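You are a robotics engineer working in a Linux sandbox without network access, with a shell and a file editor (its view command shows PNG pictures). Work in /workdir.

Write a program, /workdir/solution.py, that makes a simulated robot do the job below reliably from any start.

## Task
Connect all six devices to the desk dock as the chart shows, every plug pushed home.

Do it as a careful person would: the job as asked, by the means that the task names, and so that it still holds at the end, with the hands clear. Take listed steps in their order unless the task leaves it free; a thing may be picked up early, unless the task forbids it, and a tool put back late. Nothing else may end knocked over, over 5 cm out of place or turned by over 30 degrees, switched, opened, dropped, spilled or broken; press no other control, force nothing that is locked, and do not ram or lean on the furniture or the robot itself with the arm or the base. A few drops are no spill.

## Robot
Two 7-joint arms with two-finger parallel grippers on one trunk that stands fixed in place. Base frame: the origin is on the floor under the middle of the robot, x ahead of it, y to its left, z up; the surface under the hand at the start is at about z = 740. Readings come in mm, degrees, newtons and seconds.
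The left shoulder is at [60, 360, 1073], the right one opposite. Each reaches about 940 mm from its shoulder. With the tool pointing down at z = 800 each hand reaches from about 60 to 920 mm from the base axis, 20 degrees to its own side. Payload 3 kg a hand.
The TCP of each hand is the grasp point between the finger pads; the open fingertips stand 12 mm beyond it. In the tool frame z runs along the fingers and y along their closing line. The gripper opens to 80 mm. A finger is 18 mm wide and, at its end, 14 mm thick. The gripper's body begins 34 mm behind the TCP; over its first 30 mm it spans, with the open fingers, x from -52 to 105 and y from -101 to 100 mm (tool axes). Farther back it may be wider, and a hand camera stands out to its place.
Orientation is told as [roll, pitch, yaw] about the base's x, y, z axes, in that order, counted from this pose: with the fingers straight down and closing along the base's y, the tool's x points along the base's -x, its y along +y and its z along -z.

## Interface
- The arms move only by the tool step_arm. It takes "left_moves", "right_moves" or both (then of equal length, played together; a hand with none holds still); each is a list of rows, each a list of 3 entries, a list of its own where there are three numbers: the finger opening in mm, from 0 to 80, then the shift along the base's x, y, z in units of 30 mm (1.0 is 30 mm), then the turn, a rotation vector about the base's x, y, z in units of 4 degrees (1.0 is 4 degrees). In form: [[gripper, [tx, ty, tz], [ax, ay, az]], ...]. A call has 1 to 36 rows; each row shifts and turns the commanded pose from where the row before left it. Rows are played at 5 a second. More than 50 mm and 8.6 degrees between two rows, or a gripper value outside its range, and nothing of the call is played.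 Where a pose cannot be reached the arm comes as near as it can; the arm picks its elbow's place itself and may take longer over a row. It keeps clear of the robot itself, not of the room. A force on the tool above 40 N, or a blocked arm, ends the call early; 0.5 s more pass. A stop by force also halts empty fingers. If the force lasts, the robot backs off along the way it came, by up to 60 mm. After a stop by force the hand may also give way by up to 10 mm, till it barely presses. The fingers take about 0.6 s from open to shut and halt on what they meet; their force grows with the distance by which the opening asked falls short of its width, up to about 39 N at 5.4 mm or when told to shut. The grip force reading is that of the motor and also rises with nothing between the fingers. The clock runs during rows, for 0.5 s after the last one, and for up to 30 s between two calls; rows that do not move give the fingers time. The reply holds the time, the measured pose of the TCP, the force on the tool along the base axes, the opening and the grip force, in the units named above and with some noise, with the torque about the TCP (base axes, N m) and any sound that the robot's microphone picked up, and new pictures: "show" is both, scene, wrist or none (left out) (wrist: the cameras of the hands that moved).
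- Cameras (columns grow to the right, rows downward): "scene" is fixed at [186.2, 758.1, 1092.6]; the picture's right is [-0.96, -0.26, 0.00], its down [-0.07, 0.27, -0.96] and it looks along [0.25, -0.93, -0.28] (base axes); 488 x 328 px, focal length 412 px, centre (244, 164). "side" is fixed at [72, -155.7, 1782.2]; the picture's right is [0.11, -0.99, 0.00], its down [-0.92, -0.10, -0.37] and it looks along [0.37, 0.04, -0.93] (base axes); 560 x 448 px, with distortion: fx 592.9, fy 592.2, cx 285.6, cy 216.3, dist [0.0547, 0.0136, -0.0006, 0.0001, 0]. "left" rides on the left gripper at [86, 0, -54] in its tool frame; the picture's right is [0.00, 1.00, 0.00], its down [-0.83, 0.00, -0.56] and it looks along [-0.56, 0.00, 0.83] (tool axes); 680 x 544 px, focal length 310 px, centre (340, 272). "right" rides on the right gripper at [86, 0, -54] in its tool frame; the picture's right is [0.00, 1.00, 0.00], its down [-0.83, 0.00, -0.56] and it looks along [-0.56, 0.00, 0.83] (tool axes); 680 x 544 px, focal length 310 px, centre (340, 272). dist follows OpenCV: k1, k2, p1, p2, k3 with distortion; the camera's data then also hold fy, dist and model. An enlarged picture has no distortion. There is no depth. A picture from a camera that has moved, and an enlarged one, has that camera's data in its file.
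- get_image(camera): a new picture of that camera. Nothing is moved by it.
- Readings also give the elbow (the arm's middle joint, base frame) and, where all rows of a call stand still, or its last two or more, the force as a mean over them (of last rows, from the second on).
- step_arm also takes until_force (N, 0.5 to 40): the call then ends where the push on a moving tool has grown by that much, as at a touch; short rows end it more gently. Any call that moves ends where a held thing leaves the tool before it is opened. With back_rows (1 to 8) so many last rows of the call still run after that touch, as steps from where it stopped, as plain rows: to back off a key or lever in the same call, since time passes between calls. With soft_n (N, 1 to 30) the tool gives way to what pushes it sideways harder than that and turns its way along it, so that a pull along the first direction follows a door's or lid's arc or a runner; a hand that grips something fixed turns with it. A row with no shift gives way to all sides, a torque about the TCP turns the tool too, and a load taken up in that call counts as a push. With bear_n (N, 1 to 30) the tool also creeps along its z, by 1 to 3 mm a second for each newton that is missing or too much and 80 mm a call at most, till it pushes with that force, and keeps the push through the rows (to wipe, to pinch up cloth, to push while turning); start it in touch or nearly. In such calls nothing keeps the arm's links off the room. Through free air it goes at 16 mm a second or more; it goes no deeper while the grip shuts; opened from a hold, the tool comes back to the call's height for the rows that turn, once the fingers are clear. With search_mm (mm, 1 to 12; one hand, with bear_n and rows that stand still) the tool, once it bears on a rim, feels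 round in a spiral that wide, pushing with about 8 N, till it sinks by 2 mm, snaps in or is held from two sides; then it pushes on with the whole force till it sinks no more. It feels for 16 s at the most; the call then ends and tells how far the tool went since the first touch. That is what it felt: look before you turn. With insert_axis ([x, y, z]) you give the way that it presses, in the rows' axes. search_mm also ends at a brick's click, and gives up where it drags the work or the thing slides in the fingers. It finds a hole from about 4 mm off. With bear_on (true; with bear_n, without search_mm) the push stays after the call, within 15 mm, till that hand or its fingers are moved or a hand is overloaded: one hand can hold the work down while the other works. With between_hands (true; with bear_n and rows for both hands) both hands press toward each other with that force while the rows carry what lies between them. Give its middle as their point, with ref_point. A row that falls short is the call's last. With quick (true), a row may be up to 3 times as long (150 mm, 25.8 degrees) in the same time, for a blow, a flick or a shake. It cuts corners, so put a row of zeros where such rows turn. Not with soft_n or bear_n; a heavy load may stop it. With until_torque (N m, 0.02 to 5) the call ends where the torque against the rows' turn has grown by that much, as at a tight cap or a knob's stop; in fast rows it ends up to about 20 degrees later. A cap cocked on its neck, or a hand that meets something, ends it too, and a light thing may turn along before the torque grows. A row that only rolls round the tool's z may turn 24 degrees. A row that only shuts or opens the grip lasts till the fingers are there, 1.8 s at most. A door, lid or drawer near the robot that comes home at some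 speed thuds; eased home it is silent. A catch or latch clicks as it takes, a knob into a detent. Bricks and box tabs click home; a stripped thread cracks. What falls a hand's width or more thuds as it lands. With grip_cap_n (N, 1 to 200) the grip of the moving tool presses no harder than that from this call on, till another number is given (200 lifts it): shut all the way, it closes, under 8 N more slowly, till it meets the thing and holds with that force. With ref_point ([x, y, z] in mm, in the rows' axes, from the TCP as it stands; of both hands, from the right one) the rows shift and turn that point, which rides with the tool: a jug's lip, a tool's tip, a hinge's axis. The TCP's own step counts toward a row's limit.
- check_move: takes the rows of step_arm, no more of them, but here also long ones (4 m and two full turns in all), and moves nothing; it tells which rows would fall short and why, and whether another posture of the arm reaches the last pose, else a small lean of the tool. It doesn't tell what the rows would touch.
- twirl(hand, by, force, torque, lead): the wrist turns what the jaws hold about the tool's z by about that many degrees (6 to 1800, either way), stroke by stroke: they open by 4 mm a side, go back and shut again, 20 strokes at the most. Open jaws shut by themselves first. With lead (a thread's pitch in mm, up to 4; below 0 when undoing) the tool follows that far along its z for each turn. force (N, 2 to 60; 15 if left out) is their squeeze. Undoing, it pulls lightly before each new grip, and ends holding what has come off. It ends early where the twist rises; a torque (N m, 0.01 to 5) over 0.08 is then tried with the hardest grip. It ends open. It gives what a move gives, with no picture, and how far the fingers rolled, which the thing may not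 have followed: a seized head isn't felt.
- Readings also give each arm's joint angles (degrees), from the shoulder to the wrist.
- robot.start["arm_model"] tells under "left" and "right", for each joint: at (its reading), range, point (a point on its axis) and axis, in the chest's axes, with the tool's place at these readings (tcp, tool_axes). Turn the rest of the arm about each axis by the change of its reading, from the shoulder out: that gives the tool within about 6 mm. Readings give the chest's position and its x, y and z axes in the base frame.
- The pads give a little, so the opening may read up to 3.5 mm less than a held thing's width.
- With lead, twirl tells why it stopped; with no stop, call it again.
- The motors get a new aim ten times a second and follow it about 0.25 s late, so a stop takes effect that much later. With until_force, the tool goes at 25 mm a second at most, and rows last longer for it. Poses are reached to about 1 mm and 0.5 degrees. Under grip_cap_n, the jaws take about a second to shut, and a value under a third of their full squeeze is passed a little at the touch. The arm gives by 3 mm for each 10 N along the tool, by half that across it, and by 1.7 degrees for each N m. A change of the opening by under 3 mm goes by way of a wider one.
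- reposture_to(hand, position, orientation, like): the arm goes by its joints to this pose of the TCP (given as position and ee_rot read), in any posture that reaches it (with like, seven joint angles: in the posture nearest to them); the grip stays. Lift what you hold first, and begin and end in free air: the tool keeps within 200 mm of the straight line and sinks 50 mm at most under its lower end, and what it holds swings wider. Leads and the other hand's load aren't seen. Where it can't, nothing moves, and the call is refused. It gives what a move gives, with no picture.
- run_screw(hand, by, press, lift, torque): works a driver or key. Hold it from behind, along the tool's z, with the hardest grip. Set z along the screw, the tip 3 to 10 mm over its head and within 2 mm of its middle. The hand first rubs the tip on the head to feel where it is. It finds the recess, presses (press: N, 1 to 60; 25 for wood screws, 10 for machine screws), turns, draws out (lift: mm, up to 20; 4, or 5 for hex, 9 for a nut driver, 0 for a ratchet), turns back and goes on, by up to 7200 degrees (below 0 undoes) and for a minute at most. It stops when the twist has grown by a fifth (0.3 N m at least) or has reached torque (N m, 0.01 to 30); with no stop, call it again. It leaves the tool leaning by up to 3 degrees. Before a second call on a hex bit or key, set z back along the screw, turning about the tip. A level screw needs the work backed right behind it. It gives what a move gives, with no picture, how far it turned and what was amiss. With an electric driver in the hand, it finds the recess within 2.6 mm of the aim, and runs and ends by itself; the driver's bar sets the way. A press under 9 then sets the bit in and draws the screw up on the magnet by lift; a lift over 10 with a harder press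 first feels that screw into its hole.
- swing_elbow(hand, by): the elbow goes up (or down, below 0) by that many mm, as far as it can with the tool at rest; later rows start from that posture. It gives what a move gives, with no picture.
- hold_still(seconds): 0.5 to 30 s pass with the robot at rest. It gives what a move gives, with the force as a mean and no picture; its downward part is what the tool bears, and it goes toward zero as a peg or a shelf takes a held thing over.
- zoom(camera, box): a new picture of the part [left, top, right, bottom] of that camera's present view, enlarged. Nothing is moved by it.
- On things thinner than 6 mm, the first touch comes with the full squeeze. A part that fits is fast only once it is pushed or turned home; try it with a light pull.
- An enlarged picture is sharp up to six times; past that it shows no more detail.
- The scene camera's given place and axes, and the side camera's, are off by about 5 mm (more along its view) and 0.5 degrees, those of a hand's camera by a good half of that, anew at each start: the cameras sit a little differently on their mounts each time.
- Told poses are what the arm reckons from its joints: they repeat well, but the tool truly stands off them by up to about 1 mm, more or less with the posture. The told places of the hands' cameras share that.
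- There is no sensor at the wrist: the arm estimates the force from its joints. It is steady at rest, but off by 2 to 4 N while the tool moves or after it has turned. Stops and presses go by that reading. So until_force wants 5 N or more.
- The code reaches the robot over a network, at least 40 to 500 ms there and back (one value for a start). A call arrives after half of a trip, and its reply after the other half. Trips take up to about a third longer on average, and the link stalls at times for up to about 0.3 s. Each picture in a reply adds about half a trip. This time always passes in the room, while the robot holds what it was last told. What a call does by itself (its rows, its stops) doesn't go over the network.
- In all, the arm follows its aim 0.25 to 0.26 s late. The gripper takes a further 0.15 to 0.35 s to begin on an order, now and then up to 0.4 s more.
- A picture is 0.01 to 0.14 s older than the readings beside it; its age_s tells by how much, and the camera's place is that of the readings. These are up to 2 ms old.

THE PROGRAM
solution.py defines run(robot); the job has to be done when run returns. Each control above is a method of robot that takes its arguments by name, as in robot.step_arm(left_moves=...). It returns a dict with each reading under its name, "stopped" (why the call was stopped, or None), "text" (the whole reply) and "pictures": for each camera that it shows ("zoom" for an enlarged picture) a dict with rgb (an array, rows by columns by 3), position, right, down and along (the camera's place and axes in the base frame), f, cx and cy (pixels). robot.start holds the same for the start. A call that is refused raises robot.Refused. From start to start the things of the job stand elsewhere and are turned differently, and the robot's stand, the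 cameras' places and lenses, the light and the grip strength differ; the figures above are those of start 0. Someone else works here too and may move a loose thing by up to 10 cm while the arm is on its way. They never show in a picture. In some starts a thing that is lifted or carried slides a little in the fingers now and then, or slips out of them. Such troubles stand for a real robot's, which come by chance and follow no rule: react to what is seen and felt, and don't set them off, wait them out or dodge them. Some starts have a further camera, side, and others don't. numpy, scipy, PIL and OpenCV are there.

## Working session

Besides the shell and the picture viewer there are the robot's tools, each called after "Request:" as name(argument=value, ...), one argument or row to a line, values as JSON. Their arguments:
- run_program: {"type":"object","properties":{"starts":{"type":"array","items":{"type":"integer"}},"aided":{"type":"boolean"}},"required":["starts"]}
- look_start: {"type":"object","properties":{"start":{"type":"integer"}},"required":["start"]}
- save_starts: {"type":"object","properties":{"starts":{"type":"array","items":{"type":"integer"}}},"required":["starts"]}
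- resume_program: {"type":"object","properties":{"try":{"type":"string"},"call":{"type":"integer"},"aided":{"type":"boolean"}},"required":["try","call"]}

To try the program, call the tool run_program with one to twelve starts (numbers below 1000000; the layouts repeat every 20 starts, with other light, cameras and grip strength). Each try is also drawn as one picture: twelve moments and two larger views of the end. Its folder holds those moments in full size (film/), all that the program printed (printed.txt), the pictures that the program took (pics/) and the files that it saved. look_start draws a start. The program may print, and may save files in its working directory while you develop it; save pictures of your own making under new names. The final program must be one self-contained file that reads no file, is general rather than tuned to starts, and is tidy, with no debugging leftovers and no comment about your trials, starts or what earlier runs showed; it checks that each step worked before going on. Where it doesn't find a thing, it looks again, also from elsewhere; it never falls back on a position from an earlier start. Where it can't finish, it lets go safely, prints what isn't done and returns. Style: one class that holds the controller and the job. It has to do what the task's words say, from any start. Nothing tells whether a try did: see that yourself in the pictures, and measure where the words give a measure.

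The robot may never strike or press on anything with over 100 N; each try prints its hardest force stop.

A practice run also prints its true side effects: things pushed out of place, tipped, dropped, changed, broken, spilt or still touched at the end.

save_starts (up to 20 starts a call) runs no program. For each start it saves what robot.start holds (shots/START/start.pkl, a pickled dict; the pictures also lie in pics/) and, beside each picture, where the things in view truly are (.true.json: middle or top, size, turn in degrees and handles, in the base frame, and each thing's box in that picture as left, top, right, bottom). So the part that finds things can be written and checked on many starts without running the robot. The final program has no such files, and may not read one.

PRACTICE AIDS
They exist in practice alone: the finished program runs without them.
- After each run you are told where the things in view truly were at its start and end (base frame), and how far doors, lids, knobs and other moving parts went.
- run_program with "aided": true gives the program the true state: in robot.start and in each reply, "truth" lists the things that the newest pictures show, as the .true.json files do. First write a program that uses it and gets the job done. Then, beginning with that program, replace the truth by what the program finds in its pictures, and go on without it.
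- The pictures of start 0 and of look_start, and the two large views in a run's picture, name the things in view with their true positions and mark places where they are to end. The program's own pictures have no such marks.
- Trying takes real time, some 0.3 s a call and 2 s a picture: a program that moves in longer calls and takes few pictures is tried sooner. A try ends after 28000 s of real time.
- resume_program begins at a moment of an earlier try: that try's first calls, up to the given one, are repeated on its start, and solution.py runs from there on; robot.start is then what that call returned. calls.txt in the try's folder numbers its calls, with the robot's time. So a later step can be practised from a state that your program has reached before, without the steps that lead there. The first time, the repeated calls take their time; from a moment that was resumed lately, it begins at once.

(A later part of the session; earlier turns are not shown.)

```bash
cd /workdir; cat dev/p1.py
```

```text
"""Connects six devices to a desk dock with two arms and their hand cameras.

Lengths are in mm, angles in degrees. A thing's pose is (x, y, yaw) of the middle of its front on
the desk: for a device the face with the port, for a plug the end of its body that carries the tip.
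A hand's pose is (position, rotation matrix); its lean is how far it tilts back toward the robot.
"""
import itertools
from contextlib import suppress
from types import SimpleNamespace as Thing

import cv2
import numpy as np
from scipy.optimize import linear_sum_assignment
from scipy.spatial import ConvexHull
from scipy.spatial.transform import Rotation

DESK = 740.
AHEAD, LEFT, UP = np.eye(3)
HANDS = {'left': 1, 'right': -1}

# Joint angles of an arm at rest, and at work with its elbow tucked in, away from the wall.
RESTING = (0, -44, 0, 146, 0, 78, 0)
TUCKED = (-55, -45, 80, 145, 50, 60, -20)

# Colours are tones: log brightness, redness and yellowness, counted from the grey of the fingers.
TONE = np.float32([[1 / 3, 1 / 3, 1 / 3], [1, -1, 0], [0, 1, -1]])
WOOD = Thing(tone=(-.95, .27, .38), spread=(.65, .06, .1))

# The chart: each lead, the device that it serves, its plug, the outline of its ports, and how far
# from them its loop lies when both ends are in.
LEADS = {
    'black': Thing(device='power bank', width=12, height=11, tip=9, port=(8., 8.), loop=145,
                   tone=(-1.65, .05, .04), spread=(.45, .06, .08)),
    'blue': Thing(device='drive', width=16, height=11, tip=9, port=(14.6, 7.), loop=150,
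                  tone=(-1.05, -.45, -.52), spread=(.5, .2, .2)),
    'yellow': Thing(device='router', width=16, height=14, tip=13, port=(14.4, 10.6), loop=190,
                    tone=(-.7, .21, 1.45), spread=(.5, .1, .38)),
    'white': Thing(device='projector', width=20, height=11, tip=9, port=(16.6, 7.), loop=195,
                   tone=(-.17, .05, .07), spread=(.3, .06, .08)),
    'red': Thing(device='microphone', width=12, height=11, tip=7, port=(10.9, 5.1), loop=140,
                 tone=(-1.3, 1.3, .17), spread=(.5, .3, .16)),
    'green': Thing(device='speaker', width=12, height=11, tip=14, port=(6., 6.), loop=140,
                   tone=(-1.2, -.58, .64), spread=(.5, .22, .2))}
BODY, BOOT = 28., 9.
PORT_HEIGHT, BAR_HEIGHT = 28., 10.5
MOST_TRIES, MOST_TROUBLES = 5, 30
SOCKETS = dict(zip(LEADS, (95., 57., 19., -19., -57., -95.)))

# Width, depth, height, tone of the top, and parts that stand out (x0, x1, y0, y1, z0, z1, radius).
DEVICES = {
    'dock': (236, 84, 62, (-1.05, .04, .03), []),
    'speaker': (70, 78, 116, (-.25, .29, .1), [(-4, 0, -28, 28, 48, 106, 1)]),
    'projector': (72, 92, 78, (-.15, .08, .19), [(-6, 0, -32, -2, 42, 72, 1)]),
    'drive': (48, 97, 118, (-1.46, .05, .05), []),
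    'power bank': (66, 84, 62, (-.5, .03, .03), []),
    'router': (72, 83, 132, (0, .04, .07), [(68, 76, 18, 26, 132, 198, 3), (68, 76, -26, -18, 132, 198, 3)]),
    'microphone': (66, 72, 54, (-1.7, .09, .09), [(14.5, 57.5, -21.5, 21.5, 80, 176, 21.4)])}

# The hand as convex parts in the tool frame; the y of a finger's parts counts from its pad.
FINGER = [np.array([(x, y, z) for x in (-9, 9) for y, z in ((0, 11.7), (14, 11.7), (0, -6), (14.5, -6))]),
          np.array([(x, y, z) for x in (-11, 11) for y, z in ((8, -7), (16, -7), (17, -36), (44, -29), (44, -36))])]
PALM = [np.array(list(itertools.product((-23, 23), (-101, 101), (-35, -100)))),
        np.array(list(itertools.product((-52, -23), (-15, 15), (-45, -82)))),
        np.array([(x, y, z) for y in (-22, 22) for x, z in ((88, -48), (105, -69), (85, -95), (23, -95), (23, -72))]),
        np.array(list(itertools.product((-50, 50), (-50, 50), (-100, -260))))]
CAMERA = np.array([86., 0., -54.])
PAD_EDGES = np.array([[[9, 9.6, 8.2], [9, 9.6, -5.9]], [[9, 8.45, -6.05], [-9, 8.45, -6.1]],
                      [[-9, 8.45, -5.7], [-9, .4, -5.55]], [[7.5, 9.7, 10.6], [7, .3, 10.6]]])
PAD_MIDDLE = np.array([9., 4., -3.])
FINGER_GREY = np.array([(9, y, z) for y, z in ((12, 4), (12, 0), (12, -3), (15, -9), (18, -12), (21, -15))])


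def heading(yaw):
    return np.array([np.cos(np.radians(yaw)), np.sin(np.radians(yaw)), 0.])


def tool_axes(roll, pitch, yaw):
    return Rotation.from_euler('xyz', [roll, pitch, yaw], degrees=True).as_matrix() * [-1, 1, -1]


def stance(position, lean, yaw=0.):
    return np.array(position, float), tool_axes(0, -lean, yaw)


def lean_of(pose):
    return np.degrees(np.arcsin(-pose[1][2, 0]))


def moved(pose, shift):
    return pose[0] + shift, pose[1]


def offset(start, goal):
    """The shift and the turn, as a rotation vector, that lead from one hand pose to another."""
    return goal[0] - start[0], Rotation.from_matrix(goal[1] @ start[1].T).as_rotvec(degrees=True)


def along(route):
    """Closely spaced hand poses along a route."""
    poses = [route[0]]
    for start, goal in zip(route, route[1:]):
        shift, turn = offset(start, goal)
        count = int(max(np.linalg.norm(shift) / 10, np.linalg.norm(turn) / 4)) + 1
        poses += [(start[0] + t * shift, Rotation.from_rotvec(t * turn, degrees=True).as_matrix() @ start[1])
                  for t in np.arange(1, count + 1) / count]
    return poses


def holding(grip, pose, height, gap=0.):
    """The hand's pose that has the gripped thing at that pose and height, or gap short of it."""
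    return stance(spot(pose, grip.ahead - gap, 0, height + grip.above), grip.lean, pose[2])


def placed(points, poses):
    """Points of a thing's own frame in the base frame, one set for each pose."""
    poses = np.atleast_2d(poses)
    c, s = np.cos(np.radians(poses[:, 2:])), np.sin(np.radians(poses[:, 2:]))
    x, y, z = np.reshape(points, (-1, 3)).T
    return np.stack([poses[:, :1] + c * x - s * y, poses[:, 1:2] + s * x + c * y, DESK + z + 0 * c], -1)


def spot(pose, x, y, z):
    return placed([x, y, z], pose)[0, 0]


def local(points, pose):
    return (points - [pose[0], pose[1], DESK]) @ np.array([heading(pose[2]), heading(pose[2] + 90), UP]).T


def block(x0, x1, y0, y1, z0, z1, radius):
    low, high = np.array([x0, y0, z0], float), np.array([x1, y1, z1], float)
    return Thing(middle=(low + high) / 2, half=(high - low) / 2, radius=radius)


def corners(box):
    return box.middle + box.half * np.array(list(itertools.product((-1, 1), repeat=3)))


def skin(box, pitch):
    """Points spread over a rounded box."""
    grid = np.stack(np.meshgrid(*[np.linspace(-h, h, int(2 * h / pitch) + 2) for h in box.half]), -1)
    points = grid[(np.abs(grid) >= box.half - 1e-6).any(-1)]
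    core = np.clip(points, box.radius - box.half, box.half - box.radius)
    return box.middle + core + box.radius * (points - core) / np.linalg.norm(points - core, axis=1, keepdims=True)


def outline(box, eye, count=8):
    """The silhouette of a rounded box as seen from eye: points and their outward normals."""
    core, points, normals = box.half - box.radius, [], []
    for k, sign in itertools.product(range(3), itertools.product((-1, 1), repeat=2)):
        across = [(k + 1) % 3, (k + 2) % 3]
        corner = box.middle[across] + core[across] * sign
        a, b = corner - eye[across]
        if core[k] >= 1 and a * b * sign[0] * sign[1] < 0:
            line, normal = np.zeros((2, count, 3))
            line[:, across], line[:, k] = corner, box.middle[k] + core[k] * np.linspace(-1, 1, count)
            normal[:, across] = np.abs([b, a]) * sign / np.hypot(a, b)
            points.append(line + box.radius * normal)
            normals.append(normal)
    return np.reshape(points, (-1, 3)), np.reshape(normals, (-1, 3))


def project(view, points):
    q = (points - view.eye) @ view.axes.T
    return view.centre + view.f * q[..., :2] / np.maximum(q[..., 2:], 1.) - .5


def sample(image, pixels):
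    return cv2.remap(image, pixels.astype(np.float32), None, cv2.INTER_LINEAR)


def softened(view, image, size, place):
    """The image blurred to suit details of that size in mm at that place."""
    return cv2.GaussianBlur(image, (0, 0), max(.6 * size * view.f / np.linalg.norm(view.eye - place), .3))


def visible(view, points, things, margin=0.):
    """Which points are in the picture and behind neither the hand nor one of the things."""
    seen = sample(view.clear, project(view, points)) > .99
    for thing in things:
        start = local(view.eye, thing.pose)
        way = local(points, thing.pose) - start + 1e-6
        for box in thing.boxes:
            a, b = ((box.middle + side * (box.half + margin) - start) / way for side in (-1, 1))
            near, far = np.minimum(a, b).max(-1), np.maximum(a, b).min(-1)
            seen &= ~((near < far) & (near < .99) & (far > 0))
    return seen


def likeness(tones, tone, spread):
    return np.exp(-.5 * (((tones - np.float32(tone)) / np.float32(spread)) ** 2).sum(-1))


def level(area, height, cell):
    x, y = np.mgrid[area[0]:area[1]:cell, area[2]:area[3]:cell]
    return np.stack([x, y, np.full_like(x, DESK + height)], -1)


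def climb(score, start, steps, reach=2, rounds=2):
    """Maximises a score, which takes many candidates at once, on ever finer grids."""
    grid = np.array(list(itertools.product(*[range(-reach, reach + 1) if step else [0] for step in steps])))
    grid, best = grid[np.argsort(np.abs(grid).sum(1), kind='stable')], np.array(start, float)
    for k in range(rounds):
        tried = best + grid * np.array(steps) / 2 ** k
        values = score(tried)
        best = tried[np.argmax(values)]
    return best, values.max()


def encloses(colour, other):
    """Whether one lead's loop lies round the other's."""
    return SOCKETS[other] / SOCKETS[colour] > 1


def on_finger(points, side, opening):
    return (points + LEFT * opening / 2) * [1, side, 1]


class DockJob:
    def __init__(self, robot):
        self.robot, self.state = robot, robot.start
        self.opening = dict.fromkeys(HANDS, 80.)
        self.load = dict.fromkeys(HANDS)
        self.mount, self.grey = {}, {}
        self.height_error = dict.fromkeys(HANDS, 0.)
        self.troubles = 0
        self.finger_planes, self.palm_planes = ([np.unique(ConvexHull(part).equations.round(4), axis=0)
                                                 for part in parts] for parts in (FINGER, PALM))
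        self.devices = {name: self.new_device(name) for name in DEVICES}
        self.dock = self.devices['dock']
        self.rail = self.middle = None
        self.stops, self.suspects = [], []
        self.ports = [Thing(colour=colour, device=device, offset=place, side=np.sign(socket),
                            filled=False, firm=False, mark=None, tries=0)
                      for colour, socket in SOCKETS.items()
                      for device, place in ((self.dock, socket), (self.devices[LEADS[colour].device], 0.))
                      if device.name != 'power bank']
        self.plugs, self.missed, self.drawn_at = [], set(), []
        self.cables = np.zeros((0, 3))

    # ------------------------------------------------------------------ the things on the desk

    @staticmethod
    def new_device(name):
        width, depth, height, tone, parts = DEVICES[name]
        boxes = [block(0, depth, -width / 2, width / 2, 0, height, 4.)] + [block(*part) for part in parts]
        return Thing(name=name, width=width, depth=depth, height=height, tone=tone, boxes=boxes, pose=None,
                     seated=False, skin=np.vstack([skin(box, 5.) for box in boxes]))

    @staticmethod
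    def new_plug(colour, pose, axis=None):
        lead = LEADS[colour]
        w, h = lead.width / 2, lead.height / 2
        z = h if axis is None else axis
        boxes = [block(-BODY, 0, -w, w, z - h, z + h, 1.8), block(-BODY - BOOT, -BODY, -3.5, 3.5, z - 3.5, z + 3.5, 1),
                 block(0, lead.tip, 3 - w, w - 3, z - 3, z + 3, 1)]
        return Thing(colour=colour, lead=lead, pose=np.array(pose, float), axis=z, boxes=boxes, quality=0.,
                     skin=np.vstack([skin(box, 3.) for box in boxes]))

    @staticmethod
    def port_pose(port):
        return np.r_[spot(port.device.pose, 0, port.offset, 0)[:2], port.device.pose[2]]

    def standing(self, but=None):
        return [device for device in self.devices.values() if device.pose is not None and device is not but]

    def plugged(self, *but):
        return [self.new_plug(port.colour, self.port_pose(port), PORT_HEIGHT) for port in self.ports
                if port.filled and not any(port is other for other in but)]

    def intrusion(self, colour, plug, margin):
        """How near a loose plug comes to lying under another lead, or within a loop that its own must go round."""
        device = self.devices[LEADS[colour].device]
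        if colour == plug.colour or device.pose is None:
            return 0.
        x, y = self.dock.pose[0], self.dock.pose[1] + SOCKETS[colour]
        turn = np.linspace(0, np.pi, 20)
        bow = np.c_[x - 85 - (LEADS[colour].loop - 85) * np.sin(turn), y + (device.pose[1] - y) * np.sin(turn / 2) ** 2]
        loop = np.float32([(x + 60, y), *bow, (x + 60, device.pose[1])])
        inside = np.array([cv2.pointPolygonTest(loop, spot(plug.pose, -back, 0, 0)[:2].tolist(), True)
                           for back in (0, BODY / 2, BODY)])
        return max(margin + (-np.abs(inside) if encloses(colour, plug.colour) else inside).max(), 0.)

    def obstacles(self, *but):
        """Points on everything that the hand has to keep clear of."""
        things = [thing for thing in self.standing() + self.plugs + self.plugged(*but)
                  if not any(thing is other for other in but)]
        clouds = [placed(thing.skin, thing.pose)[0] for thing in things]
        if self.rail is not None:
            across, height = (a.reshape(-1, 1) for a in np.mgrid[-220:221:10, 0:281:8])
            chart = across * LEFT + height * UP + (16 + .58 * height) * AHEAD
            rail = skin(block(0, 9, -460, 460, 40, 50, 1), 8.)
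            clouds.append(np.vstack([chart, rail]) + [self.rail, self.middle, DESK])
        return np.vstack(clouds + [np.zeros((0, 3))])

    def clearance(self, poses, opening, cloud, load=None):
        """For each pose, how far the hand and what it holds stay from the cloud, 30 mm at most."""
        rooms = []
        for position, axes in poses:
            near = (cloud[np.abs(cloud - position - 30 * UP).max(1) < 220] - position) @ axes
            folded = np.c_[near[:, 0], np.abs(near[:, 1]) - opening / 2, near[:, 2]]
            parts = [(folded, p) for p in self.finger_planes] + [(near, p) for p in self.palm_planes]
            rooms.append(min((planes[:, :3] @ points.T + planes[:, 3:]).max(0).min(initial=30.)
                             for points, planes in parts + ([(near, load.planes)] if load else [])))
        return np.array(rooms)

    @staticmethod
    def as_load(thing, pose):
        """A thing's hull in the frame of a hand at that pose."""
        points = (placed([corners(box) for box in thing.boxes], thing.pose)[0] - pose[0]) @ pose[1]
        return Thing(thing=thing, corners=points, planes=np.unique(ConvexHull(points).equations.round(4), axis=0))
< truncated lines 312-391 >
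...le, 0), boxes=[block(4, 9, -449, 449, 0, 50, 0)]))
        boxes = [box for box in device.boxes if box.half.min() > 10]
        for gap in gaps:
            seen = []
            for view in views:
                soft = softened(view, view.tones, gap, spot(pose, 0, 0, device.height / 2)) * np.float32([1, 2, 2])
                for box in boxes:
                    points, normals = outline(box, local(view.eye, pose), 10)
                    own = Thing(pose=pose, boxes=[other for other in boxes if other is not box])
                    use = visible(view, placed(points, pose), others + [own])[0]
                    if use.sum() >= 5:
                        seen.append((view, soft, (points - gap * normals)[use], (points + gap * normals)[use]))
            if not seen:
                return pose, 0.

            def score(poses):
                steps = [sample(soft, project(view, placed(inner, poses))) - sample(soft, project(view, placed(outer, poses)))
                         for view, soft, inner, outer in seen]
                return np.sqrt(np.linalg.norm(np.hstack(steps), axis=-1)).mean(1)
            pose, quality = climb(score, pose, np.array([.8, .8, 80 / max(device.width, device.depth)]) * gap)
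        return pose, quality

    def find_device(self, views, device, least=.63):
        """Searches the desk for a top of the device's colour and size; tells whether there is one."""
        cell, others = 3., self.standing(device)
        area = (400, 1000, -700, 650) if self.rail is None else (self.rail - 290, self.rail + 240, self.middle - 600, self.middle + 560)
        plane, votes, count = level(area, device.height, cell), 0., .3
        for view in views:
            seen = visible(view, plane, others)
            votes = votes + seen * likeness(sample(view.tones, project(view, plane)), device.tone, (.4, .07, .08))
            count = count + seen
        chart = (votes / count).astype(np.float32)
        if self.rail is not None:
            chart[(plane[..., 0] > self.rail + 10) & (np.abs(plane[..., 1] - self.middle) < 200)] = 0
        for other in others:
            q = local(plane, other.pose)
            chart[(np.abs(q[..., 0] - other.depth / 2) < other.depth / 2) & (np.abs(q[..., 1]) < other.width / 2)] = 0
        reach = int(np.hypot(device.depth, device.width) / 2 / cell) + 6
        around, yaws, fits = level(np.array([-reach, reach + .5] * 2) * cell, 0, cell), np.arange(-48, 49, 6.), []
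        for yaw in yaws:
            out = (np.abs(local(around, (0, 0, yaw))[..., :2]) - [device.depth / 2, device.width / 2]).max(-1)
            inside, ring = out < -cell / 2, (out > cell) & (out < 15)
            fits.append(cv2.filter2D(chart, -1, np.float32(inside / inside.sum() - ring / ring.sum()), borderType=cv2.BORDER_CONSTANT))
        fits, tried = np.array(fits), []
        for _ in range(4):
            k, i, j = np.unravel_index(np.argmax(fits), fits.shape)
            if tried and fits[k, i, j] < .7 * tried[0][2]:
                break
            pose = np.r_[plane[i, j, :2] - heading(yaws[k])[:2] * device.depth / 2, yaws[k]]
            tried.append((*self.fit_device(views, device, pose, (5, 3, 1.5, 1)), fits[k, i, j]))
            fits[max(k - 2, 0):k + 3, max(i - 5, 0):i + 6, max(j - 5, 0):j + 6] = 0
        pose, contrast, match = max(tried, key=lambda t: t[1] + .4 * t[2])
        self.note('found', device.name, pose, round(contrast, 2), round(match, 2))  #D
        if contrast + .4 * match < least or match < .1:
            return False
        device.pose, device.seated = pose, False
        return True

    def confirm(self, views, device, by_bars=False):
        """Tells whether the device stands about where it is thought to, and puts its pose right."""
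        if device.pose is None:
            return False
        pose, quality = self.fit_device(views, device, device.pose, (4, 2.5, 1.5, 1))
        sure = quality > .48 and np.abs(pose - device.pose).max() < 10
        self.note('confirm', device.name, device.pose, '->', pose, round(quality, 2))  #D
        if by_bars:
            (side, _), clarity = self.find_bars(views[0], pose)
            self.note('bars', side, _, round(clarity, 2))  #D
            pose, sure = np.r_[spot(pose, 0, side, 0)[:2], pose[2]], clarity > .3
        if sure and (np.abs(pose - device.pose).max() > 4 or not device.seated):
            device.pose, device.seated = pose, False
        return sure

    def find_bars(self, view, pose):
        """How far to the left of and above their supposed place the coloured bars under the dock's ports
        are seen, and how clearly."""
        grid, across, score = np.mgrid[-70:71, -5:6].reshape(2, -1).T, np.arange(-18, 19, 3), 0.
        shifts = grid[:, :1, None] * heading(pose[2] + 90) + grid[:, 1:, None] * UP
        for colour, socket in SOCKETS.items():
            points = placed([(0, socket + y, BAR_HEIGHT) for y in across], pose) + shifts
            shares = sample(self.share(view, colour), project(view, points))
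            score = score + shares @ np.where(abs(across) < 13, 1 / 9, -1 / 4) / 5
        return grid[np.argmax(score)], score.max()

    def find_port(self, view, port, reach):
        """How far to the left of and above its supposed place the port is seen, and how clearly."""
        pose, half = self.port_pose(port), np.array(LEADS[port.colour].port) / 2
        if half[0] == half[1]:
            normals = np.array([heading(a)[:2] for a in range(0, 360, 15)])
            rim = normals * half
        else:
            along = np.linspace(-.6, .6, 6)
            rim = np.array([p for s in (-1, 1) for t in along for p in ((s, t), (t, s))])
            normals, rim = np.trunc(rim), rim * half
        rim, hole = (np.c_[np.zeros(len(rim)), rim - inset * normals + [0, PORT_HEIGHT]] for inset in (.3, 1.5))
        soft = softened(view, np.ascontiguousarray(view.tones[..., 0]), .3, spot(pose, 0, 0, PORT_HEIGHT))

        def score(shifts):
            shifts = shifts[:, :1, None] * heading(pose[2] + 90) + shifts[:, 1:, None] * UP
            a, b = (project(view, placed(points, pose) + shifts) for points in (rim, hole))
            seen = sample(view.clear, a) > .99
            return (seen * np.tanh(3 * (sample(soft, a) - sample(soft, b)))).sum(1) / np.maximum(seen.sum(1), 12)
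        grid = np.mgrid[-reach:reach + .01:.4, -7:8.01:.4].reshape(2, -1).T
        return climb(score, grid[np.argmax(score(grid))], (.15, .15), 2, 1)

    # ------------------------------------------------------------------ finding plugs

    def plug_score(self, views, plug, things, gap):
        """A batched score of poses near the plug's: its colour inside the outline and on the lead, not beyond."""
        axis, terms = plug.boxes[0].middle[2], []
        tail = np.array([(-BODY - d, 0, axis - d / 12) for d in (3, 6, 9, 12, 16, 20)])
        beyond = np.array([(plug.lead.tip + d, 0, axis - d / 12) for d in (2, 5, 8, 11, 14, 17)])
        if axis == PORT_HEIGHT:
            beyond = tail + np.outer([9, -9] * 3, LEFT)
        for view, soft in views:
            points, normals = outline(plug.boxes[0], local(view.eye, plug.pose), 6)
            inner, outer = np.vstack([points - gap * normals, tail]), np.vstack([points + gap * normals, beyond])
            weight = np.r_[np.ones(len(points)), np.full(len(tail), .6)]
            terms.append((view, soft, inner, outer, weight * visible(view, placed(inner, plug.pose), things)[0], weight.sum()))
        total = max(sum(term[4].sum() for term in terms), .8 * terms[0][5])

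        def score(poses):
            return sum((sample(soft, project(view, placed(inner, poses))) - sample(soft, project(view, placed(outer, poses)))) @ weight
                       for view, soft, inner, outer, weight, _ in terms) / total
        return score

    def fit_plug(self, views, plug, things, gaps):
        for gap in gaps:
            soft = [(view, softened(view, self.share(view, plug.colour), gap * .6, spot(plug.pose, 0, 0, 0))) for view in views]
            plug.pose, plug.quality = climb(self.plug_score(soft, plug, things, gap), plug.pose, np.array([.7, .6, 2]) * gap)
        return plug

    def find_plugs(self, views, colour, plane, chart):
        """The loose plugs that explain the blobs in a colour's chart of the desk."""
        things, found = self.standing() + self.plugged(), []
        blobs = cv2.GaussianBlur(cv2.morphologyEx(chart, cv2.MORPH_OPEN, np.ones((5, 5), np.uint8)), (0, 0), 4)
        for _ in range(5):
            i, j = np.unravel_index(np.argmax(blobs), blobs.shape)
            if blobs[i, j] < .1:
                break
            place = plane[i, j]
            blobs[np.linalg.norm(plane - place, axis=-1) < 20] = 0
            near = [view for view in views if visible(view, place[None, None], things)[0, 0]] or views
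            near = sorted(near, key=lambda view: np.linalg.norm(view.eye - place))[:2]
            soft = [(view, softened(view, self.share(view, colour), 1.5, place)) for view in near]
            plug, tried = self.new_plug(colour, (0, 0, 0)), []
            for yaw in range(-105, 106, 15):
                plug.pose = np.r_[place[:2] + heading(yaw)[:2] * BODY / 2, yaw]
                tried.append(climb(self.plug_score(soft, plug, things, 2.5), plug.pose, (2.5, 2.5, 0), 3, 1))
            plug.pose = max(tried, key=lambda t: t[1])[0]
            found.append(self.fit_plug(near, plug, things, (2.5, 1.5, 1)))
            plug.quality = self.plug_score(soft, plug, things, 2.5)(plug.pose[None])[0]
        return found

    def find_shoulder(self, view, port):
        """The x of the rear end of the body of the plug in a port, where it narrows; None if that isn't seen."""
        side = LEADS[port.colour].width / 2 + 5
        grid = level((-BODY - 8, -BODY + 9, -side, side), PORT_HEIGHT + 3 - DESK, .2)
        plane = placed(grid, self.port_pose(port)).reshape(grid.shape)
        widths = .2 * np.minimum(2 * sample(self.share(view, port.colour), project(view, plane)), 1).sum(1)
        steps = np.convolve(widths, np.repeat([.1, -.1], 10), 'valid')
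        self.note('shoulder', port.colour, port.device.name, round(steps.max(), 1), round(grid[np.argmax(steps) + 10, 0, 0] + BODY, 1), 'moved', port.mark and round(plane[np.argmax(steps) + 10, :, 0].mean() - port.mark, 1))  #D
        return plane[np.argmax(steps) + 10, :, 0].mean() if steps.max() > 2.2 else None

    def covered(self, view, plug):
        """Whether something lies over a plug, so that part of its top doesn't show its colour."""
        edge = plug.lead.width / 2 - 2
        top = placed([(-back, y, plug.lead.height) for back in range(2, 27, 2) for y in np.linspace(-edge, edge, 7)], plug.pose)
        off = sample(self.share(view, plug.colour), project(view, top)) < .3
        return (off & visible(view, top, self.standing() + self.plugged())).mean() > .15

    @staticmethod
    def entangled(view):
        """Whether another lead lies on top of the held plug, between the fingers."""
        (tcp, axes), (corner, beside, ahead) = view.pose, view.load.corners[[1, 3, 5]]
        top = np.array([[corner + s * (ahead - corner) + t * (beside - corner) for s in np.linspace(.1, .85, 16)]
                        for t in np.linspace(.15, .85, 7)])
        tones = sample(view.tones, project(view, tcp + top @ axes.T))
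        return any((likeness(tones, lead.tone, lead.spread) > .25).mean() > .25
                   for colour, lead in LEADS.items() if colour != view.load.thing.colour)

    def trace(self, view, plug):
        """Poses along a plug's end of its lead, the nearest first."""
        place, plugs = spot(plug.pose, -BODY / 2, 0, 0), self.plugs + self.plugged()
        plane = level(np.repeat(place[:2], 2) + [-170, 40, -170, 170], 3, 1.5)
        own = sample(softened(view, self.share(view, plug.colour), 1.5, place), project(view, plane)) > .55
        points = plane[own & visible(view, plane, self.standing() + plugs, 3.)][:, :2]
        other = next((end for end in plugs if end.colour == plug.colour and end is not plug), self.devices[plug.lead.device])
        apart, poses = np.linalg.norm(points - place[:2], axis=1), []
        for point in points[np.argsort(apart)]:
            if other.pose is not None and np.linalg.norm(point - other.pose[:2]) < np.linalg.norm(point - place[:2]):
                continue
            near = points[np.linalg.norm(points - point, axis=1) < 9]
            if len(near) > 16 and all(np.linalg.norm(near.mean(0) - pose[:2]) > 8 for pose in poses):
                spread, axes = np.linalg.eigh(np.cov(near.T))
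                if spread[1] > 4 * spread[0]:
                    poses.append(np.r_[near.mean(0), (np.degrees(np.arctan2(*axes[::-1, 1])) + 90) % 180 - 90])
        return poses

    def loose(self, colour):
        return [plug for plug in self.plugs if plug.colour == colour]

    def open_ports(self, colour):
        return [port for port in self.ports if port.colour == colour and not port.filled]

    def scan(self, views, area, least=.33):
        """Brings the loose plugs and the cables in an area of the desk up to date."""
        things, plane, plugs = self.standing() + self.plugged(), level(area, 6, 1.5), []
        weights = [visible(view, plane, things, 2.) * (100 / np.linalg.norm(plane - view.eye, axis=-1)) ** 6 for view in views]
        pixels, total = [project(view, plane) for view in views], sum(weights)

        def chart(colour):
            votes = sum(weight * sample(self.share(view, colour), p) for view, weight, p in zip(views, weights, pixels))
            return np.float32(votes / (total + 1e-12))

        def in_sight(plug):
            points = placed(corners(plug.boxes[0]), plug.pose)
            inside = (points[..., :2] > area[::2]).all() and (points[..., :2] < area[1::2]).all()
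            return inside and any(visible(view, points, things).all() for view in views)
        for colour in LEADS:
            wanted, kept = len(self.open_ports(colour)), []
            found = self.find_plugs(views, colour, plane, chart(colour)) if wanted else []
            self.note('  cand', colour, *[f'{p.pose.round()}{p.quality:.2f}' for p in found]) if found else 0  #D
            found = sorted((plug for plug in found if plug.quality > least), key=lambda plug: -plug.quality)
            for plug in found + [plug for plug in self.loose(colour) if not in_sight(plug)]:
                middle = spot(plug.pose, -BODY / 2, 0, 0)
                if all(np.linalg.norm(middle - spot(other.pose, -BODY / 2, 0, 0)) > 18 for other in kept):
                    kept.append(plug)
            plugs += sorted(kept, key=lambda plug: -plug.quality)[:wanted]
        self.plugs = plugs
        bare = np.all([visible(view, plane, plugs, 2.) | (weight < total / 2) for view, weight in zip(views, weights)], 0)
        self.cables = plane[(chart('wood') < .3) & (total > 0) & bare] - 1.5 * UP
```

```bash
cd /workdir; sed -n 310,393p dev/p1.py
```

```text
        points = (placed([corners(box) for box in thing.boxes], thing.pose)[0] - pose[0]) @ pose[1]
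        return Thing(thing=thing, corners=points, planes=np.unique(ConvexHull(points).equations.round(4), axis=0))

    # ------------------------------------------------------------------ pictures

    def look(self, hand, target=None, zoom=1):
        """A picture from the hand's camera, enlarged about target if asked, with its place put right."""
        if zoom == 1:
            picture = self.call('get_image', camera=hand)['pictures'][hand]
        else:
            position, axes = self.pose(hand)
            x, y, z = (target - position) @ axes - CAMERA
            middle = np.array([340, 272]) + 310 * np.array([y, -.827 * x - .563 * z]) / (.827 * z - .563 * x)
            size = np.array([5, 4]) * round(136 / zoom)
            corner = np.clip(middle - size / 2, 0, [680, 544] - size).astype(int)
            box = [*corner.tolist(), *(corner + size).tolist()]
            picture = self.call('zoom', camera=hand, box=box)['pictures']['zoom']
        u, _, v = np.linalg.svd(np.array([picture[k] for k in ('right', 'down', 'along')], float))
        view = Thing(hand=hand, rgb=picture['rgb'], eye=picture['position'] + self.height_error[hand] * UP, axes=u @ v,
                     f=picture['f'], centre=np.array([picture['cx'], picture['cy']]), pose=self.pose(hand),
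                     opening=self.state[hand + '_gripper_width'], load=self.load[hand])
        return self.develop(view)

    def develop(self, view):
        hand, (tcp, axes) = view.hand, view.pose
        tones = np.log(cv2.GaussianBlur(view.rgb.astype(np.float32), (0, 0), .6) + 4) @ TONE.T
        if hand not in self.mount:
            self.mount[hand] = self.mount_error(view, tones[..., 0])
        sight = (tcp - view.eye) / np.linalg.norm(tcp - view.eye)
        view.eye = view.eye + axes @ self.mount[hand][:3]
        view.axes = view.axes @ Rotation.from_rotvec(sight * self.mount[hand][3], degrees=True).as_matrix().T
        if hand not in self.grey:
            spots = np.array([on_finger(FINGER_GREY, side, view.opening) for side in (-1, 1)])
            self.grey[hand] = np.median(sample(tones, project(view, tcp + spots @ axes.T)), (0, 1))
        view.tones = tones - self.grey[hand]
        view.clear, view.shares = np.ones(tones.shape[:2], np.float32), None
        parts = [on_finger(part, side, view.opening) for part in FINGER for side in (-1, 1)]
        for part in parts + [np.maximum(PALM[0], [-99, -999, -60])] + ([view.load.corners] if view.load else []):
            hull = cv2.convexHull(project(view, tcp + part @ axes.T).round().astype(np.int32))
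            cv2.fillConvexPoly(view.clear, hull, 0)
        view.clear = cv2.erode(view.clear, np.ones((7, 7), np.uint8))
        return view

    @staticmethod
    def mount_error(view, brightness):
        """How the camera sits off its told place (shift, roll), from the edges of the finger pads."""
        tcp, axes = view.pose
        points, inward = [], []
        for side, (a, b) in itertools.product((-1, 1), PAD_EDGES):
            line = tcp + on_finger(np.vstack([np.linspace(a, b, 10)[1:-1], PAD_MIDDLE]), side, view.opening) @ axes.T
            pixels = project(view, line)
            normal = (pixels[-2] - pixels[0])[::-1] * [1, -1]
            points.append(line[:-1])
            inward += [normal * np.sign(normal @ (pixels[-1] - pixels[0])) / np.linalg.norm(normal)] * 8
        points, inward = np.vstack(points), np.array(inward)
        swing = np.radians(np.cross((tcp - view.eye) / np.linalg.norm(tcp - view.eye), points - tcp))
        weights, error = np.tile(np.repeat([1, 1, .5, .5], 8), 2), np.zeros(4)
        for gap, steps, reach, rounds in ((3., (1.5, 1.5, 1.5, 0), 7, 1), (1., (.4, .4, .4, .2), 2, 4)):
            soft = cv2.GaussianBlur(brightness, (0, 0), gap * .6)

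            def score(errors):
                pixels = project(view, points - errors[:, None, :3] @ axes.T - errors[:, None, 3:] * swing)
                return (sample(soft, pixels - gap * inward) - sample(soft, pixels + gap * inward)) @ weights
            error, _ = climb(score, error, steps, reach, rounds)
        return error

    @staticmethod
    def share(view, colour):
        """For each pixel, how surely it shows that lead, or the desk, rather than something else."""
        if view.shares is None:
            odds = {name: likeness(view.tones, kind.tone, kind.spread) ** .5 for name, kind in {**LEADS, 'wood': WOOD}.items()}
            total = sum(odds.values()) + .03
            view.shares = {name: odd / total for name, odd in odds.items()}
        return view.shares[colour]

    # ------------------------------------------------------------------ finding devices

    def fit_device(self, views, device, pose, gaps):
        """Moves the device's outline onto the edges in the pictures; gives its pose and the contrast."""
        others, quality = self.standing(device) + self.plugged(), 0.
        if self.rail is not None:
            others.append(Thing(pose=(self.rail, self.middle, 0), boxes=[block(4, 9, -449, 449, 0, 50, 0)]))
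        boxes = [box for box in device.boxes if box.half.min() > 10]
        for gap in gaps:
```

```bash
cd /workdir; sed -n 1,400p dev/p2.py
```

```text
    # ------------------------------------------------------------------ moving

    def call(self, control, **arguments):
        """Works a control of the robot, and listens for a plug being pulled out."""
        reply = getattr(self.robot, control)(**arguments)
        if 'pop' in str(reply.get('heard')):
            self.suspect_near()
        return reply

    def pose(self, hand):
        return self.state[hand + '_position'] + self.height_error[hand] * UP, tool_axes(*self.state[hand + '_ee_rot'])

    def width(self, hand):
        return self.state[hand + '_gripper_width']

    def tucked(self, hand):
        return self.state[hand + '_joint angles'][4] > 12

    def rows(self, hand, poses, pace):
        """Rows that take the hand through the poses, with a pause at each."""
        rows, opening = [], float(self.opening[hand])
        for start, goal in zip([self.pose(hand), *poses], poses):
            shift, turn = offset(start, goal)
            count = int(max(np.linalg.norm(shift) / pace, np.linalg.norm(turn) / 7)) + 1
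            rows += [[opening, (shift / count / 30).tolist(), (turn / count / 4).tolist()]] * count
            rows.append([opening, [0, 0, 0], [0, 0, 0]])
        return rows

    def move(self, hand, *poses, pace=40., **options):
        """Moves through the poses; tells whether that went without a stop."""
        rows = self.rows(hand, poses, pace)
        for first in range(0, len(rows), 36):
            self.state = self.call('step_arm', **{hand + '_moves': rows[first:first + 36]}, **options)
            if self.state['stopped']:
                return False
        return True

    def shift(self, hand, shift, **options):
        return self.move(hand, moved(self.pose(hand), shift), **options)

    def reach(self, hand, *poses, pace=40., within=4.):
        """Moves through the poses in free air and makes sure that the hand is at the last."""
        for route in (poses, poses[-1:], poses[-1:]):
            if not self.move(hand, *route, pace=pace):
                self.suspect_near()
                raise RuntimeError(f"the {hand} hand was stopped: {self.state['stopped']}")
            miss = max(np.linalg.norm(part) for part in offset(self.pose(hand), poses[-1]))
            if miss < within or miss > 25:
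                break
        if miss > 4:
            raise RuntimeError(f'the {hand} hand falls short')

    def suspect_near(self):
        """The hand at work has met something: the devices beside it may have been shifted."""
        place = min((self.pose(hand)[0] for hand in HANDS), key=lambda position: position[2])[:2]
        self.suspects = [device for device in self.standing() if np.linalg.norm(device.pose[:2] - place) < 190]

    def set_fingers(self, hand, opening, force=200):
        self.opening[hand] = opening
        self.shift(hand, 0, grip_cap_n=force)

    def let_go(self, hand, opening, way):
        """Opens the fingers, takes back what the arm has given to a push, and withdraws them along their length."""
        give = min(self.state[hand + '_wrist_force'][0], 0) / 3 * AHEAD
        self.set_fingers(hand, opening)
        self.load[hand], slack = None, moved(self.pose(hand), give)
        self.move(hand, slack, moved(slack, -way * slack[1][:, 2]), pace=15.)

    def travel(self, hand, goal, *but):
        """Goes to a pose by the shortest way that keeps clear of things."""
        start, cloud, load = self.pose(hand), self.obstacles(*but), self.load[hand]
        opening = max(self.width(hand), self.opening[hand])
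        ends = self.clearance([start, goal], opening, cloud, load)
        routes = [[start, *[(np.r_[p[0] - back, p[1], max(p[2], DESK + height)], axes) for p, axes in (start, goal)], goal]
                  for height in ((0, 75, 110) if load else (0, 110, 160, 220, 270)) for back in (0, 25, 60, 120)]
        routes.sort(key=lambda route: sum(np.linalg.norm(b[0] - a[0]) for a, b in zip(route, route[1:])))
        best = None
        for route in routes:
            route = [start] + [b for a, b in zip(route, route[1:]) if np.linalg.norm(b[0] - a[0]) > 0 or b[1] is not a[1]]
            poses = along(route)
            apart = [np.linalg.norm([p - end[0] for p, _ in poses], axis=1) for end in (start, goal)]
            needed = np.minimum(12, np.minimum(ends[0] + apart[0] / 6, ends[1] + apart[1] / 6) - 1.5)
            lack = (needed - self.clearance(poses, opening, cloud, load)).max()
            if best is None or lack < best[0]:
                best = lack, route
            if lack <= 0:
                break
        self.note('travel', hand, [r[0].round().tolist() for r in best[1][1:]], 'lean', round(lean_of(goal)), 'lack', round(best[0], 1), 'ends', ends.round(1))  #D
        if best[0] > 6:
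            raise RuntimeError(f'no free way for the {hand} hand')
        self.reach(hand, *best[1][1:], pace=25. if load else 45.)

    def reposture(self, hand, position, joints):
        """Rises well above the desk, and goes by the joints to that place and posture."""
        x, y, z = self.pose(hand)[0]
        if z < DESK + 245:
            try:
                self.travel(hand, stance((np.clip(x, 420, 480), y, DESK + 260), 0))
            except RuntimeError:
                self.shift(hand, [-20, 0, 120], pace=15.)
        self.state = self.call('reposture_to', hand=hand, position=list(position), orientation=[0, 0, 0], like=list(joints))
        if self.state['stopped']:
            raise RuntimeError(f"the {hand} arm was stopped: {self.state['stopped']}")

    def park(self, hand):
        rest = (380, 410 * HANDS[hand], 1150)
        if np.linalg.norm(self.pose(hand)[0] - rest) > 20:
            self.reposture(hand, rest, RESTING)

    def take_over(self, side):
        """Gives the hand of that side, ready for work, while the other gets out of its way."""
        hand, other = ('left', 'right') if side > 0 else ('right', 'left')
        self.park(other)
        if not self.tucked(hand) or self.state[hand + '_joint angles'][4] > 150:
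            self.reposture(hand, (430, 260 * HANDS[hand], 1020), TUCKED)
        return hand

    def vantage(self, place, yaw, lean, back, height):
        """A roomy pose that has the camera so far behind and above a place, or else farther off."""
        cloud = self.obstacles()
        for extra in range(0, 300, 15):
            eye, axes = stance(place - (back + .7 * extra) * heading(yaw) + (height + extra) * UP, lean, yaw)
            pose = eye - axes @ CAMERA, axes
            if self.clearance([pose], 80, cloud)[0] > 18:
                break
        return pose

    # ------------------------------------------------------------------ surveying

    def look_with_both(self, x, middle, spread, z, lean):
        for hand in HANDS:
            if self.pose(hand)[0][2] < DESK + 235 or self.tucked(hand):
                self.park(hand)
        self.opening = dict.fromkeys(HANDS, 80.)
        rows = {hand: self.rows(hand, [stance((x, middle + side * spread, z), lean)], 45.) for hand, side in HANDS.items()}
        count = max(map(len, rows.values()))
        moves = {hand + '_moves': own + own[-1:] * (count - len(own)) for hand, own in rows.items()}
        self.state = self.call('step_arm', **moves)
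        return [self.look(hand) for hand in HANDS]

    def survey(self):
        """Finds the dock, the devices and the plugs, from further places as long as a device is missing."""
        views = self.look_with_both(440, -35, 265, 990, -20) + self.look_with_both(620, -35, 265, 1060, -15)
        for x, spread in ((520, 200), (380, 200), (680, 330), (None, None)):
            if self.confirm(views, self.dock) or self.find_device(views, self.dock, .55):
                break
            if x is None:
                raise RuntimeError('the dock is not to be seen')
            views += self.look_with_both(x, -35, spread, 1080, -10)
        if self.rail is None:
            self.rail, self.middle = self.dock.pose[0] + self.dock.depth + 8, self.dock.pose[1]
        others = [device for device in self.devices.values() if device is not self.dock]
        for back, spread, lean, least in ((-10, 320, -10, .65), (120, 400, 0, .63), (40, 220, -10, .6), (200, 300, 0, .55)):
            views += self.look_with_both(min(self.rail - back, 740), self.middle, spread, 1060, lean)
            others = [device for device in others if not self.confirm(views, device)]
            others = [device for device in others if not self.find_device(views, device, least)]
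            self.note('devices', *[f'{d.name}{d.pose}' for d in self.devices.values()], 'missing', [d.name for d in others])  #D
            if not others:
                break
        self.scan(views, self.desk_area())
        self.note('plugs', *[f'{p.colour}{p.pose.round()}{p.quality:.2f}' for p in self.plugs])  #D

    def desk_area(self):
        return np.array([self.rail - 390, self.rail, self.middle - 590, self.middle + 540])

    def search_plugs(self, hand, colour):
        """Looks over the hand's half of the desk, from further places as long as a plug is missing."""
        for back, across in ((200, 200), (230, 0), (170, 380), (280, 150), (140, 100)):
            if len(self.loose(colour)) == len(self.open_ports(colour)):
                return
            self.take_over(HANDS[hand])
            self.opening[hand] = 80.
            self.travel(hand, stance((max(self.rail - back, 380), self.middle + HANDS[hand] * across, DESK + 235), -10))
            self.scan([self.look(hand)], self.desk_area())

    def locate(self, device):
        """Looks at a device from close by, and searches for it if it isn't where it was; gives the hand."""
        for attempt in range(3):
            if device.pose is not None:
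                hand = self.take_over(1 if device is self.dock else device.pose[1] - self.middle)
                self.opening[hand] = 80.
                back = 110 if device.pose[0] > self.rail else 170
                self.travel(hand, self.vantage(spot(device.pose, 0, 0, 0), 0, 6, back, device.height + 120))
                views = [self.look(hand)]
                if self.confirm(views, device, by_bars=device is self.dock):
                    return hand
                if not attempt and self.find_device(views, device):
                    continue
            self.survey()
        raise RuntimeError(f'the {device.name} is not to be seen')

    # ------------------------------------------------------------------ setting the devices against the rail

    def push_pose(self, device, lean, face):
        """The hand's pose with its fingertips at a face that stands square at that x."""
        tips = 11.7 * np.sin(np.radians(lean)) + 9 * np.cos(np.radians(lean))
        return stance((face - tips, device.pose[1], DESK + (55 if device is self.dock else 45)), lean)

    def plan_push(self, device, opening, first):
        """The x to which the hand can push the device's face from first on, and the least lean for that."""
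        flush, cloud = self.rail - device.depth, self.obstacles(device)
        own = placed(device.skin[device.skin[:, 2] > 75], (flush, device.pose[1], 0))[0]
        faces, plans = np.linspace(first - 14, flush, 25), [(0, 0)]
        for lean in (14, 32, 43):
            poses = [self.push_pose(device, lean, face) for face in faces]
            if self.clearance(poses[-1:], opening, own)[0] > 3:
                free = np.cumprod(self.clearance(poses, opening, cloud) > 3).sum()
                plans.append((faces[free - 1] if free else 0, lean))
        self.note('push plans', device.name, round(flush, 1), np.round(plans).tolist())  #D
        return max(plans, key=lambda plan: min(plan[0], flush - self.slack(device)))

    @staticmethod
    def slack(device):
        """The power bank takes no plug, so it only has to be out of the way."""
        return 18 if device.name == 'power bank' else 0

    def seat(self, device):
        """Pushes a device square against the rail, which then takes the push of its plug."""
        face, slack, device.seated = None, self.slack(device), False
        for tolerance in range(5, 12):
            hand = self.locate(device)
            skew = np.radians(abs(device.pose[2])) * max(device.width, device.depth) / 2
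            if face is not None and max(abs(device.pose[0] - face), 2.4 * skew) < tolerance:
                self.place_rail(face + device.depth - 2)
                if self.rail - device.depth - face < tolerance:
                    device.pose, device.seated = np.array([face, device.pose[1], 0.]), True
                    return
            if device.pose[0] > self.rail:
                self.fetch(hand, device)
            elif slack and self.rail - device.depth - device.pose[0] < slack + 3:
                device.seated = True
                return
            else:
                face = self.push(hand, device)
                if face is None:
                    return
        raise RuntimeError(f'the {device.name} does not come to stand against the rail')

    def place_rail(self, stop):
        """The rail stands at the farthest x to which the back of a device has been pushed."""
        if not self.stops:
            self.middle = self.dock.pose[1]
        if stop > self.rail + 2:
            for device in self.standing():
                device.seated = False
        self.stops.append(stop)
        self.rail = max(self.stops)

    def push(self, hand, device):
        """One push with both fingertips; gives the x at which the face stopped, None if there is no room."""
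        flush, yaw, opening = self.rail - device.depth, device.pose[2], min(device.width - 40, 62)
        first = min(device.pose[0] - device.width / 2 * abs(np.sin(np.radians(yaw))), flush)
        farthest, lean = self.plan_push(device, opening, first)
        if farthest < min(first + 6, flush):
            return None
        self.opening[hand] = opening
        self.travel(hand, moved(self.push_pose(device, lean, first - 14), -2 * UP))
        beyond = 50 if device is self.dock else 5 if farthest == flush else 0
        self.shove(hand, (farthest + beyond - first + 14) * AHEAD)
        for drag in range(4):
            face = self.pose(hand)[0][0] - self.push_pose(device, lean, 0)[0][0]
            self.note('pushed', device.name, 'short', round(flush - face, 1), self.state[hand + '_wrist_force'], bool(self.state['stopped']))  #D
            if beyond != 5 or flush - face < 2 or abs(yaw) < 3 or drag == 3:
                break
            # Wedged on a rear corner: draw the front sideways, round that corner.
            across = np.sign(yaw) * min(flush - face, 10) * device.depth / device.width
            self.shift(hand, (flush + 2 - face) * AHEAD + across * LEFT, pace=2., until_force=16)
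            device.pose[1] = self.pose(hand)[0][1]
        self.shift(hand, -25 * AHEAD, pace=15.)
        device.pose = np.array([face, device.pose[1], 0.])
        return face

    def shove(self, hand, way):
        """Pushes, rising a little so as not to pin the thing down, and on after a stop while that gains ground."""
        goal = moved(self.pose(hand), way + min(.07 * way[0], 6) * UP)
        for _ in range(6):
            before = self.pose(hand)[0][0]
            if self.move(hand, goal, pace=2.5, until_force=16) or self.pose(hand)[0][0] < before + 2.5:
                return
            if self.pose(hand)[0][0] > goal[0][0] - 7:
                return

    def plan_carry(self, device):
        """A grip from above and a free place before the rail, for a device that stands behind it."""
        box, side = [box for box in device.boxes if box.half.min() > 10][-1], np.sign(device.pose[1] - self.middle)
        whole, fixed = self.obstacles(*self.plugs), self.obstacles(device, *self.plugs)
        places = [np.array([self.rail - device.depth - gap, self.middle + side * across, 0.])
                  for gap in (8, 30, 55, 80) for across in range(150, 411, 6)]
        best = None
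        for lean, short in itertools.product((12, 0, 24, -10), (4, 12, 20)):
            grip = Thing(lean=lean, ahead=box.middle[0] - short * (box.half[0] > 25), above=box.middle[2] + box.half[2] - 21)
            grasp = holding(grip, device.pose, 0)
            room = self.clearance(along([moved(grasp, 50 * UP), grasp]), 80, whole).min()
            load = self.as_load(device, grasp)
            for place in places if room > 1 else []:
                cost = (self.rail - place[0]) / 2 + abs(place[1] - device.pose[1]) / 8 + abs(lean - 12) + short ** 2 / 10 + 40 / room
                if best is None or cost < best[0] - 1:
                    down = holding(grip, place, 0)
                    seated = holding(grip, (self.rail - device.depth - 20, *place[1:]), 0)
                    flank = fixed[(fixed[:, 2] < DESK + 40)]
                    free = min(self.clearance([down, moved(down, 40 * UP)], 80, fixed).min() + 10,
                               self.clearance([down, seated], 0, flank, load).min())
                    cost += 6 * max(24 - free, 0)
                    if free > 12 and (best is None or cost < best[0]):
                        best = cost, grip, place
        if best is None:
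            raise RuntimeError(f'no way to carry the {device.name}')
        return best[1:]

    def fetch(self, hand, device):
        """Lifts a device over the rail and sets it down before it."""
        grip, place = self.plan_carry(device)
        self.note('carry', grip, place)  #D
        ground = np.array([place[0] - 45, self.rail, place[1] - device.width / 2 - 20, place[1] + device.width / 2 + 20])
        for plug in list(self.plugs):
            points = placed(plug.skin, plug.pose)[0, :, :2]
            if ((points > ground[::2]) & (points < ground[1::2])).all(1).any():
                self.clear_away(hand, plug, ground[0] - 25)
        self.opening[hand] = 80.
        self.travel(hand, holding(grip, device.pose, 65))
        if not self.confirm([self.look(hand)], device):
            return
        grasp, down, cloud = holding(grip, device.pose, 0), holding(grip, place, 0), self.obstacles(device)
        load = self.as_load(device, grasp)
        routes = [[moved(pose, height * UP) for pose in (grasp, *via, down)] for height in (68, 80, 95, 130, 146, 190)
                  for via in ([], [(np.r_[grasp[0][0], down[0][1:]], down[1])], [(np.r_[grasp[0][0] + 15, down[0][1:]], down[1])])]
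        route = next((route for route in routes if self.clearance(along(route), 80, cloud, load).min() > 9), routes[-1])
        self.reach(hand, moved(grasp, 42 * UP), within=1.)
        if self.move(hand, grasp, pace=5., until_force=8):
            self.set_fingers(hand, 0)
            self.note('route', [r[0].round().tolist() for r in route], self.width(hand))  #D
            if 30 < self.width(hand) < device.width + 3:
                if self.move(hand, *route, moved(down, 22 * UP), pace=18.):
                    device.pose = place
                elif self.width(hand) > 30:
                    down = grasp
                    self.move(hand, (np.r_[self.pose(hand)[0][:2], route[0][0][2] + 15], self.pose(hand)[1]),
                              moved(route[0], 15 * UP), moved(grasp, 35 * UP), pace=12.)
                if self.width(hand) > 30:
                    self.move(hand, moved(down, -2 * UP), pace=2., until_force=7)
        self.let_go(hand, 80, 50)

    # ------------------------------------------------------------------ picking plugs up and laying them down

    def plan_grip(self, plug, port):
        """The best grip with which the hand fits at the plug and, if one is given, at the port."""
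        cloud, width, best = self.obstacles(plug, port), plug.lead.width, None
        hanging = [(-BODY - BOOT - d, 0, PORT_HEIGHT - d / 4) for d in range(0, 60, 3)]
        cables = np.vstack([self.cables] + [placed(hanging, other.pose)[0] for other in self.plugged(port)])
        cables = cables[np.linalg.norm(cables - spot(plug.pose, -BODY, 0, 0), axis=1) < 55]
        q = local(cables, plug.pose)
        cables = cables[(np.abs(q[:, 1]) > 6) | (q[:, 0] > -BODY) | (q[:, 2] > 6)]
        for lean, back in itertools.product((6, 14, 22, 28, 32, 36), (12, 16, 20, 24, 26, 28)):
            if lean > 14 and abs(plug.pose[2]) > 48:
                continue
            tips = 12 * np.cos(np.radians(lean)) + 9 * np.sin(np.radians(lean))
            grip = Thing(lean=lean, ahead=-back, above=tips + 1.6 - plug.lead.height / 2, width=width)
            cost = abs(lean - 12) / 4 + abs(back - 15 - lean / 5) / 2
            if port:
                room = self.clearance([holding(grip, self.port_pose(port), PORT_HEIGHT)], width + 2, cloud)[0]
                cost += 20 / min(room, 6) if room > 1.5 else np.inf
            grasp = holding(grip, plug.pose, plug.axis)
            for gap in (7, 4.5, 2.5) if best is None or cost < best[0] else ():
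                room = self.clearance([grasp, moved(grasp, 15 * UP)], width + 2 * gap, cloud).min()
                crossed = min(self.clearance([grasp], opening, cables)[0] for opening in (0, width + 2 * gap)) < 0
                total = cost + 8 / gap + (12 / min(room, 6) if room > 1 else np.inf) + 6 * crossed
                if total < (best[0] if best else np.inf):
                    best = total, Thing(**vars(grip), opening=width + 2 * gap)

    def plan_draw(self, view, plug):
        """Where to grip a plug's lead and where to draw it to, so that the plug comes to lie in the open."""
        cloud, best = self.obstacles(plug), None
        leads = sum(self.share(view, colour) for colour in LEADS)
        bare, lone = (np.float32(softened(view, chart, 1.5, spot(plug.pose, 0, 0, 0)) < .45)
                      for chart in (leads, leads - self.share(view, plug.colour)))

        def crowding(chart, pose, *area):
            return 1 - sample(chart, project(view, placed(level(area, 4 - DESK, 2.), pose))).mean()
        lanes = [self.port_pose(port)[1] for port in self.open_ports(plug.colour) if port.device.pose is not None]
        for pose in self.trace(view, plug):
            apart = np.linalg.norm(plug.pose[:2] - pose[:2])
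            repeats = sum(np.linalg.norm(pose[:2] - place) < 14 for place in self.drawn_at)
            for yaw in np.clip(pose[2] * np.array([1, .5, 0]), -40, 40):
                grasp, jaws = stance(spot(pose, 0, 0, 12), 0, yaw), (*pose[:2], yaw)
                if abs(yaw - pose[2]) > 35 or self.clearance([grasp, moved(grasp, 20 * UP)], 20, cloud).min() < 1.5:
                    continue
                effort = abs(apart - 53) / 3 + abs(yaw - pose[2]) / 10 + 25 * repeats
                effort += 400 * crowding(lone, jaws, -11, 12, -10, 11) + 100 * crowding(lone, jaws, -14, 19, -30, 31)
                effort += 300 * (crowding(bare, jaws, -10, 13, -26, -7) + crowding(bare, jaws, -10, 13, 8, 27))
                for turn, way in itertools.product(range(-60, 61, 20), (45, 70)):
                    drawn = stance(grasp[0] + 2 * UP - way * heading(turn), 0)
                    towed = Thing(colour=plug.colour, pose=plug.pose * [1, 1, .3] - min(1, 60 / apart) * way * heading(turn))
                    cost = effort + way / 10 + min([abs(towed.pose[1] - lane) for lane in lanes], default=0) / 6
                    cost += max(335 - drawn[0][0], 0) + 200 * crowding(lone, towed.pose, -38, 16, -22, 23)
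                    if best is None or cost < best[0]:
                        cost += self.awkwardness(towed, 20, cloud) / 4
                    if (best is None or cost < best[0]) and self.clearance(along([grasp, drawn]), 4, cloud).min() > 1:
                        best = cost, grasp, drawn, towed.pose
```

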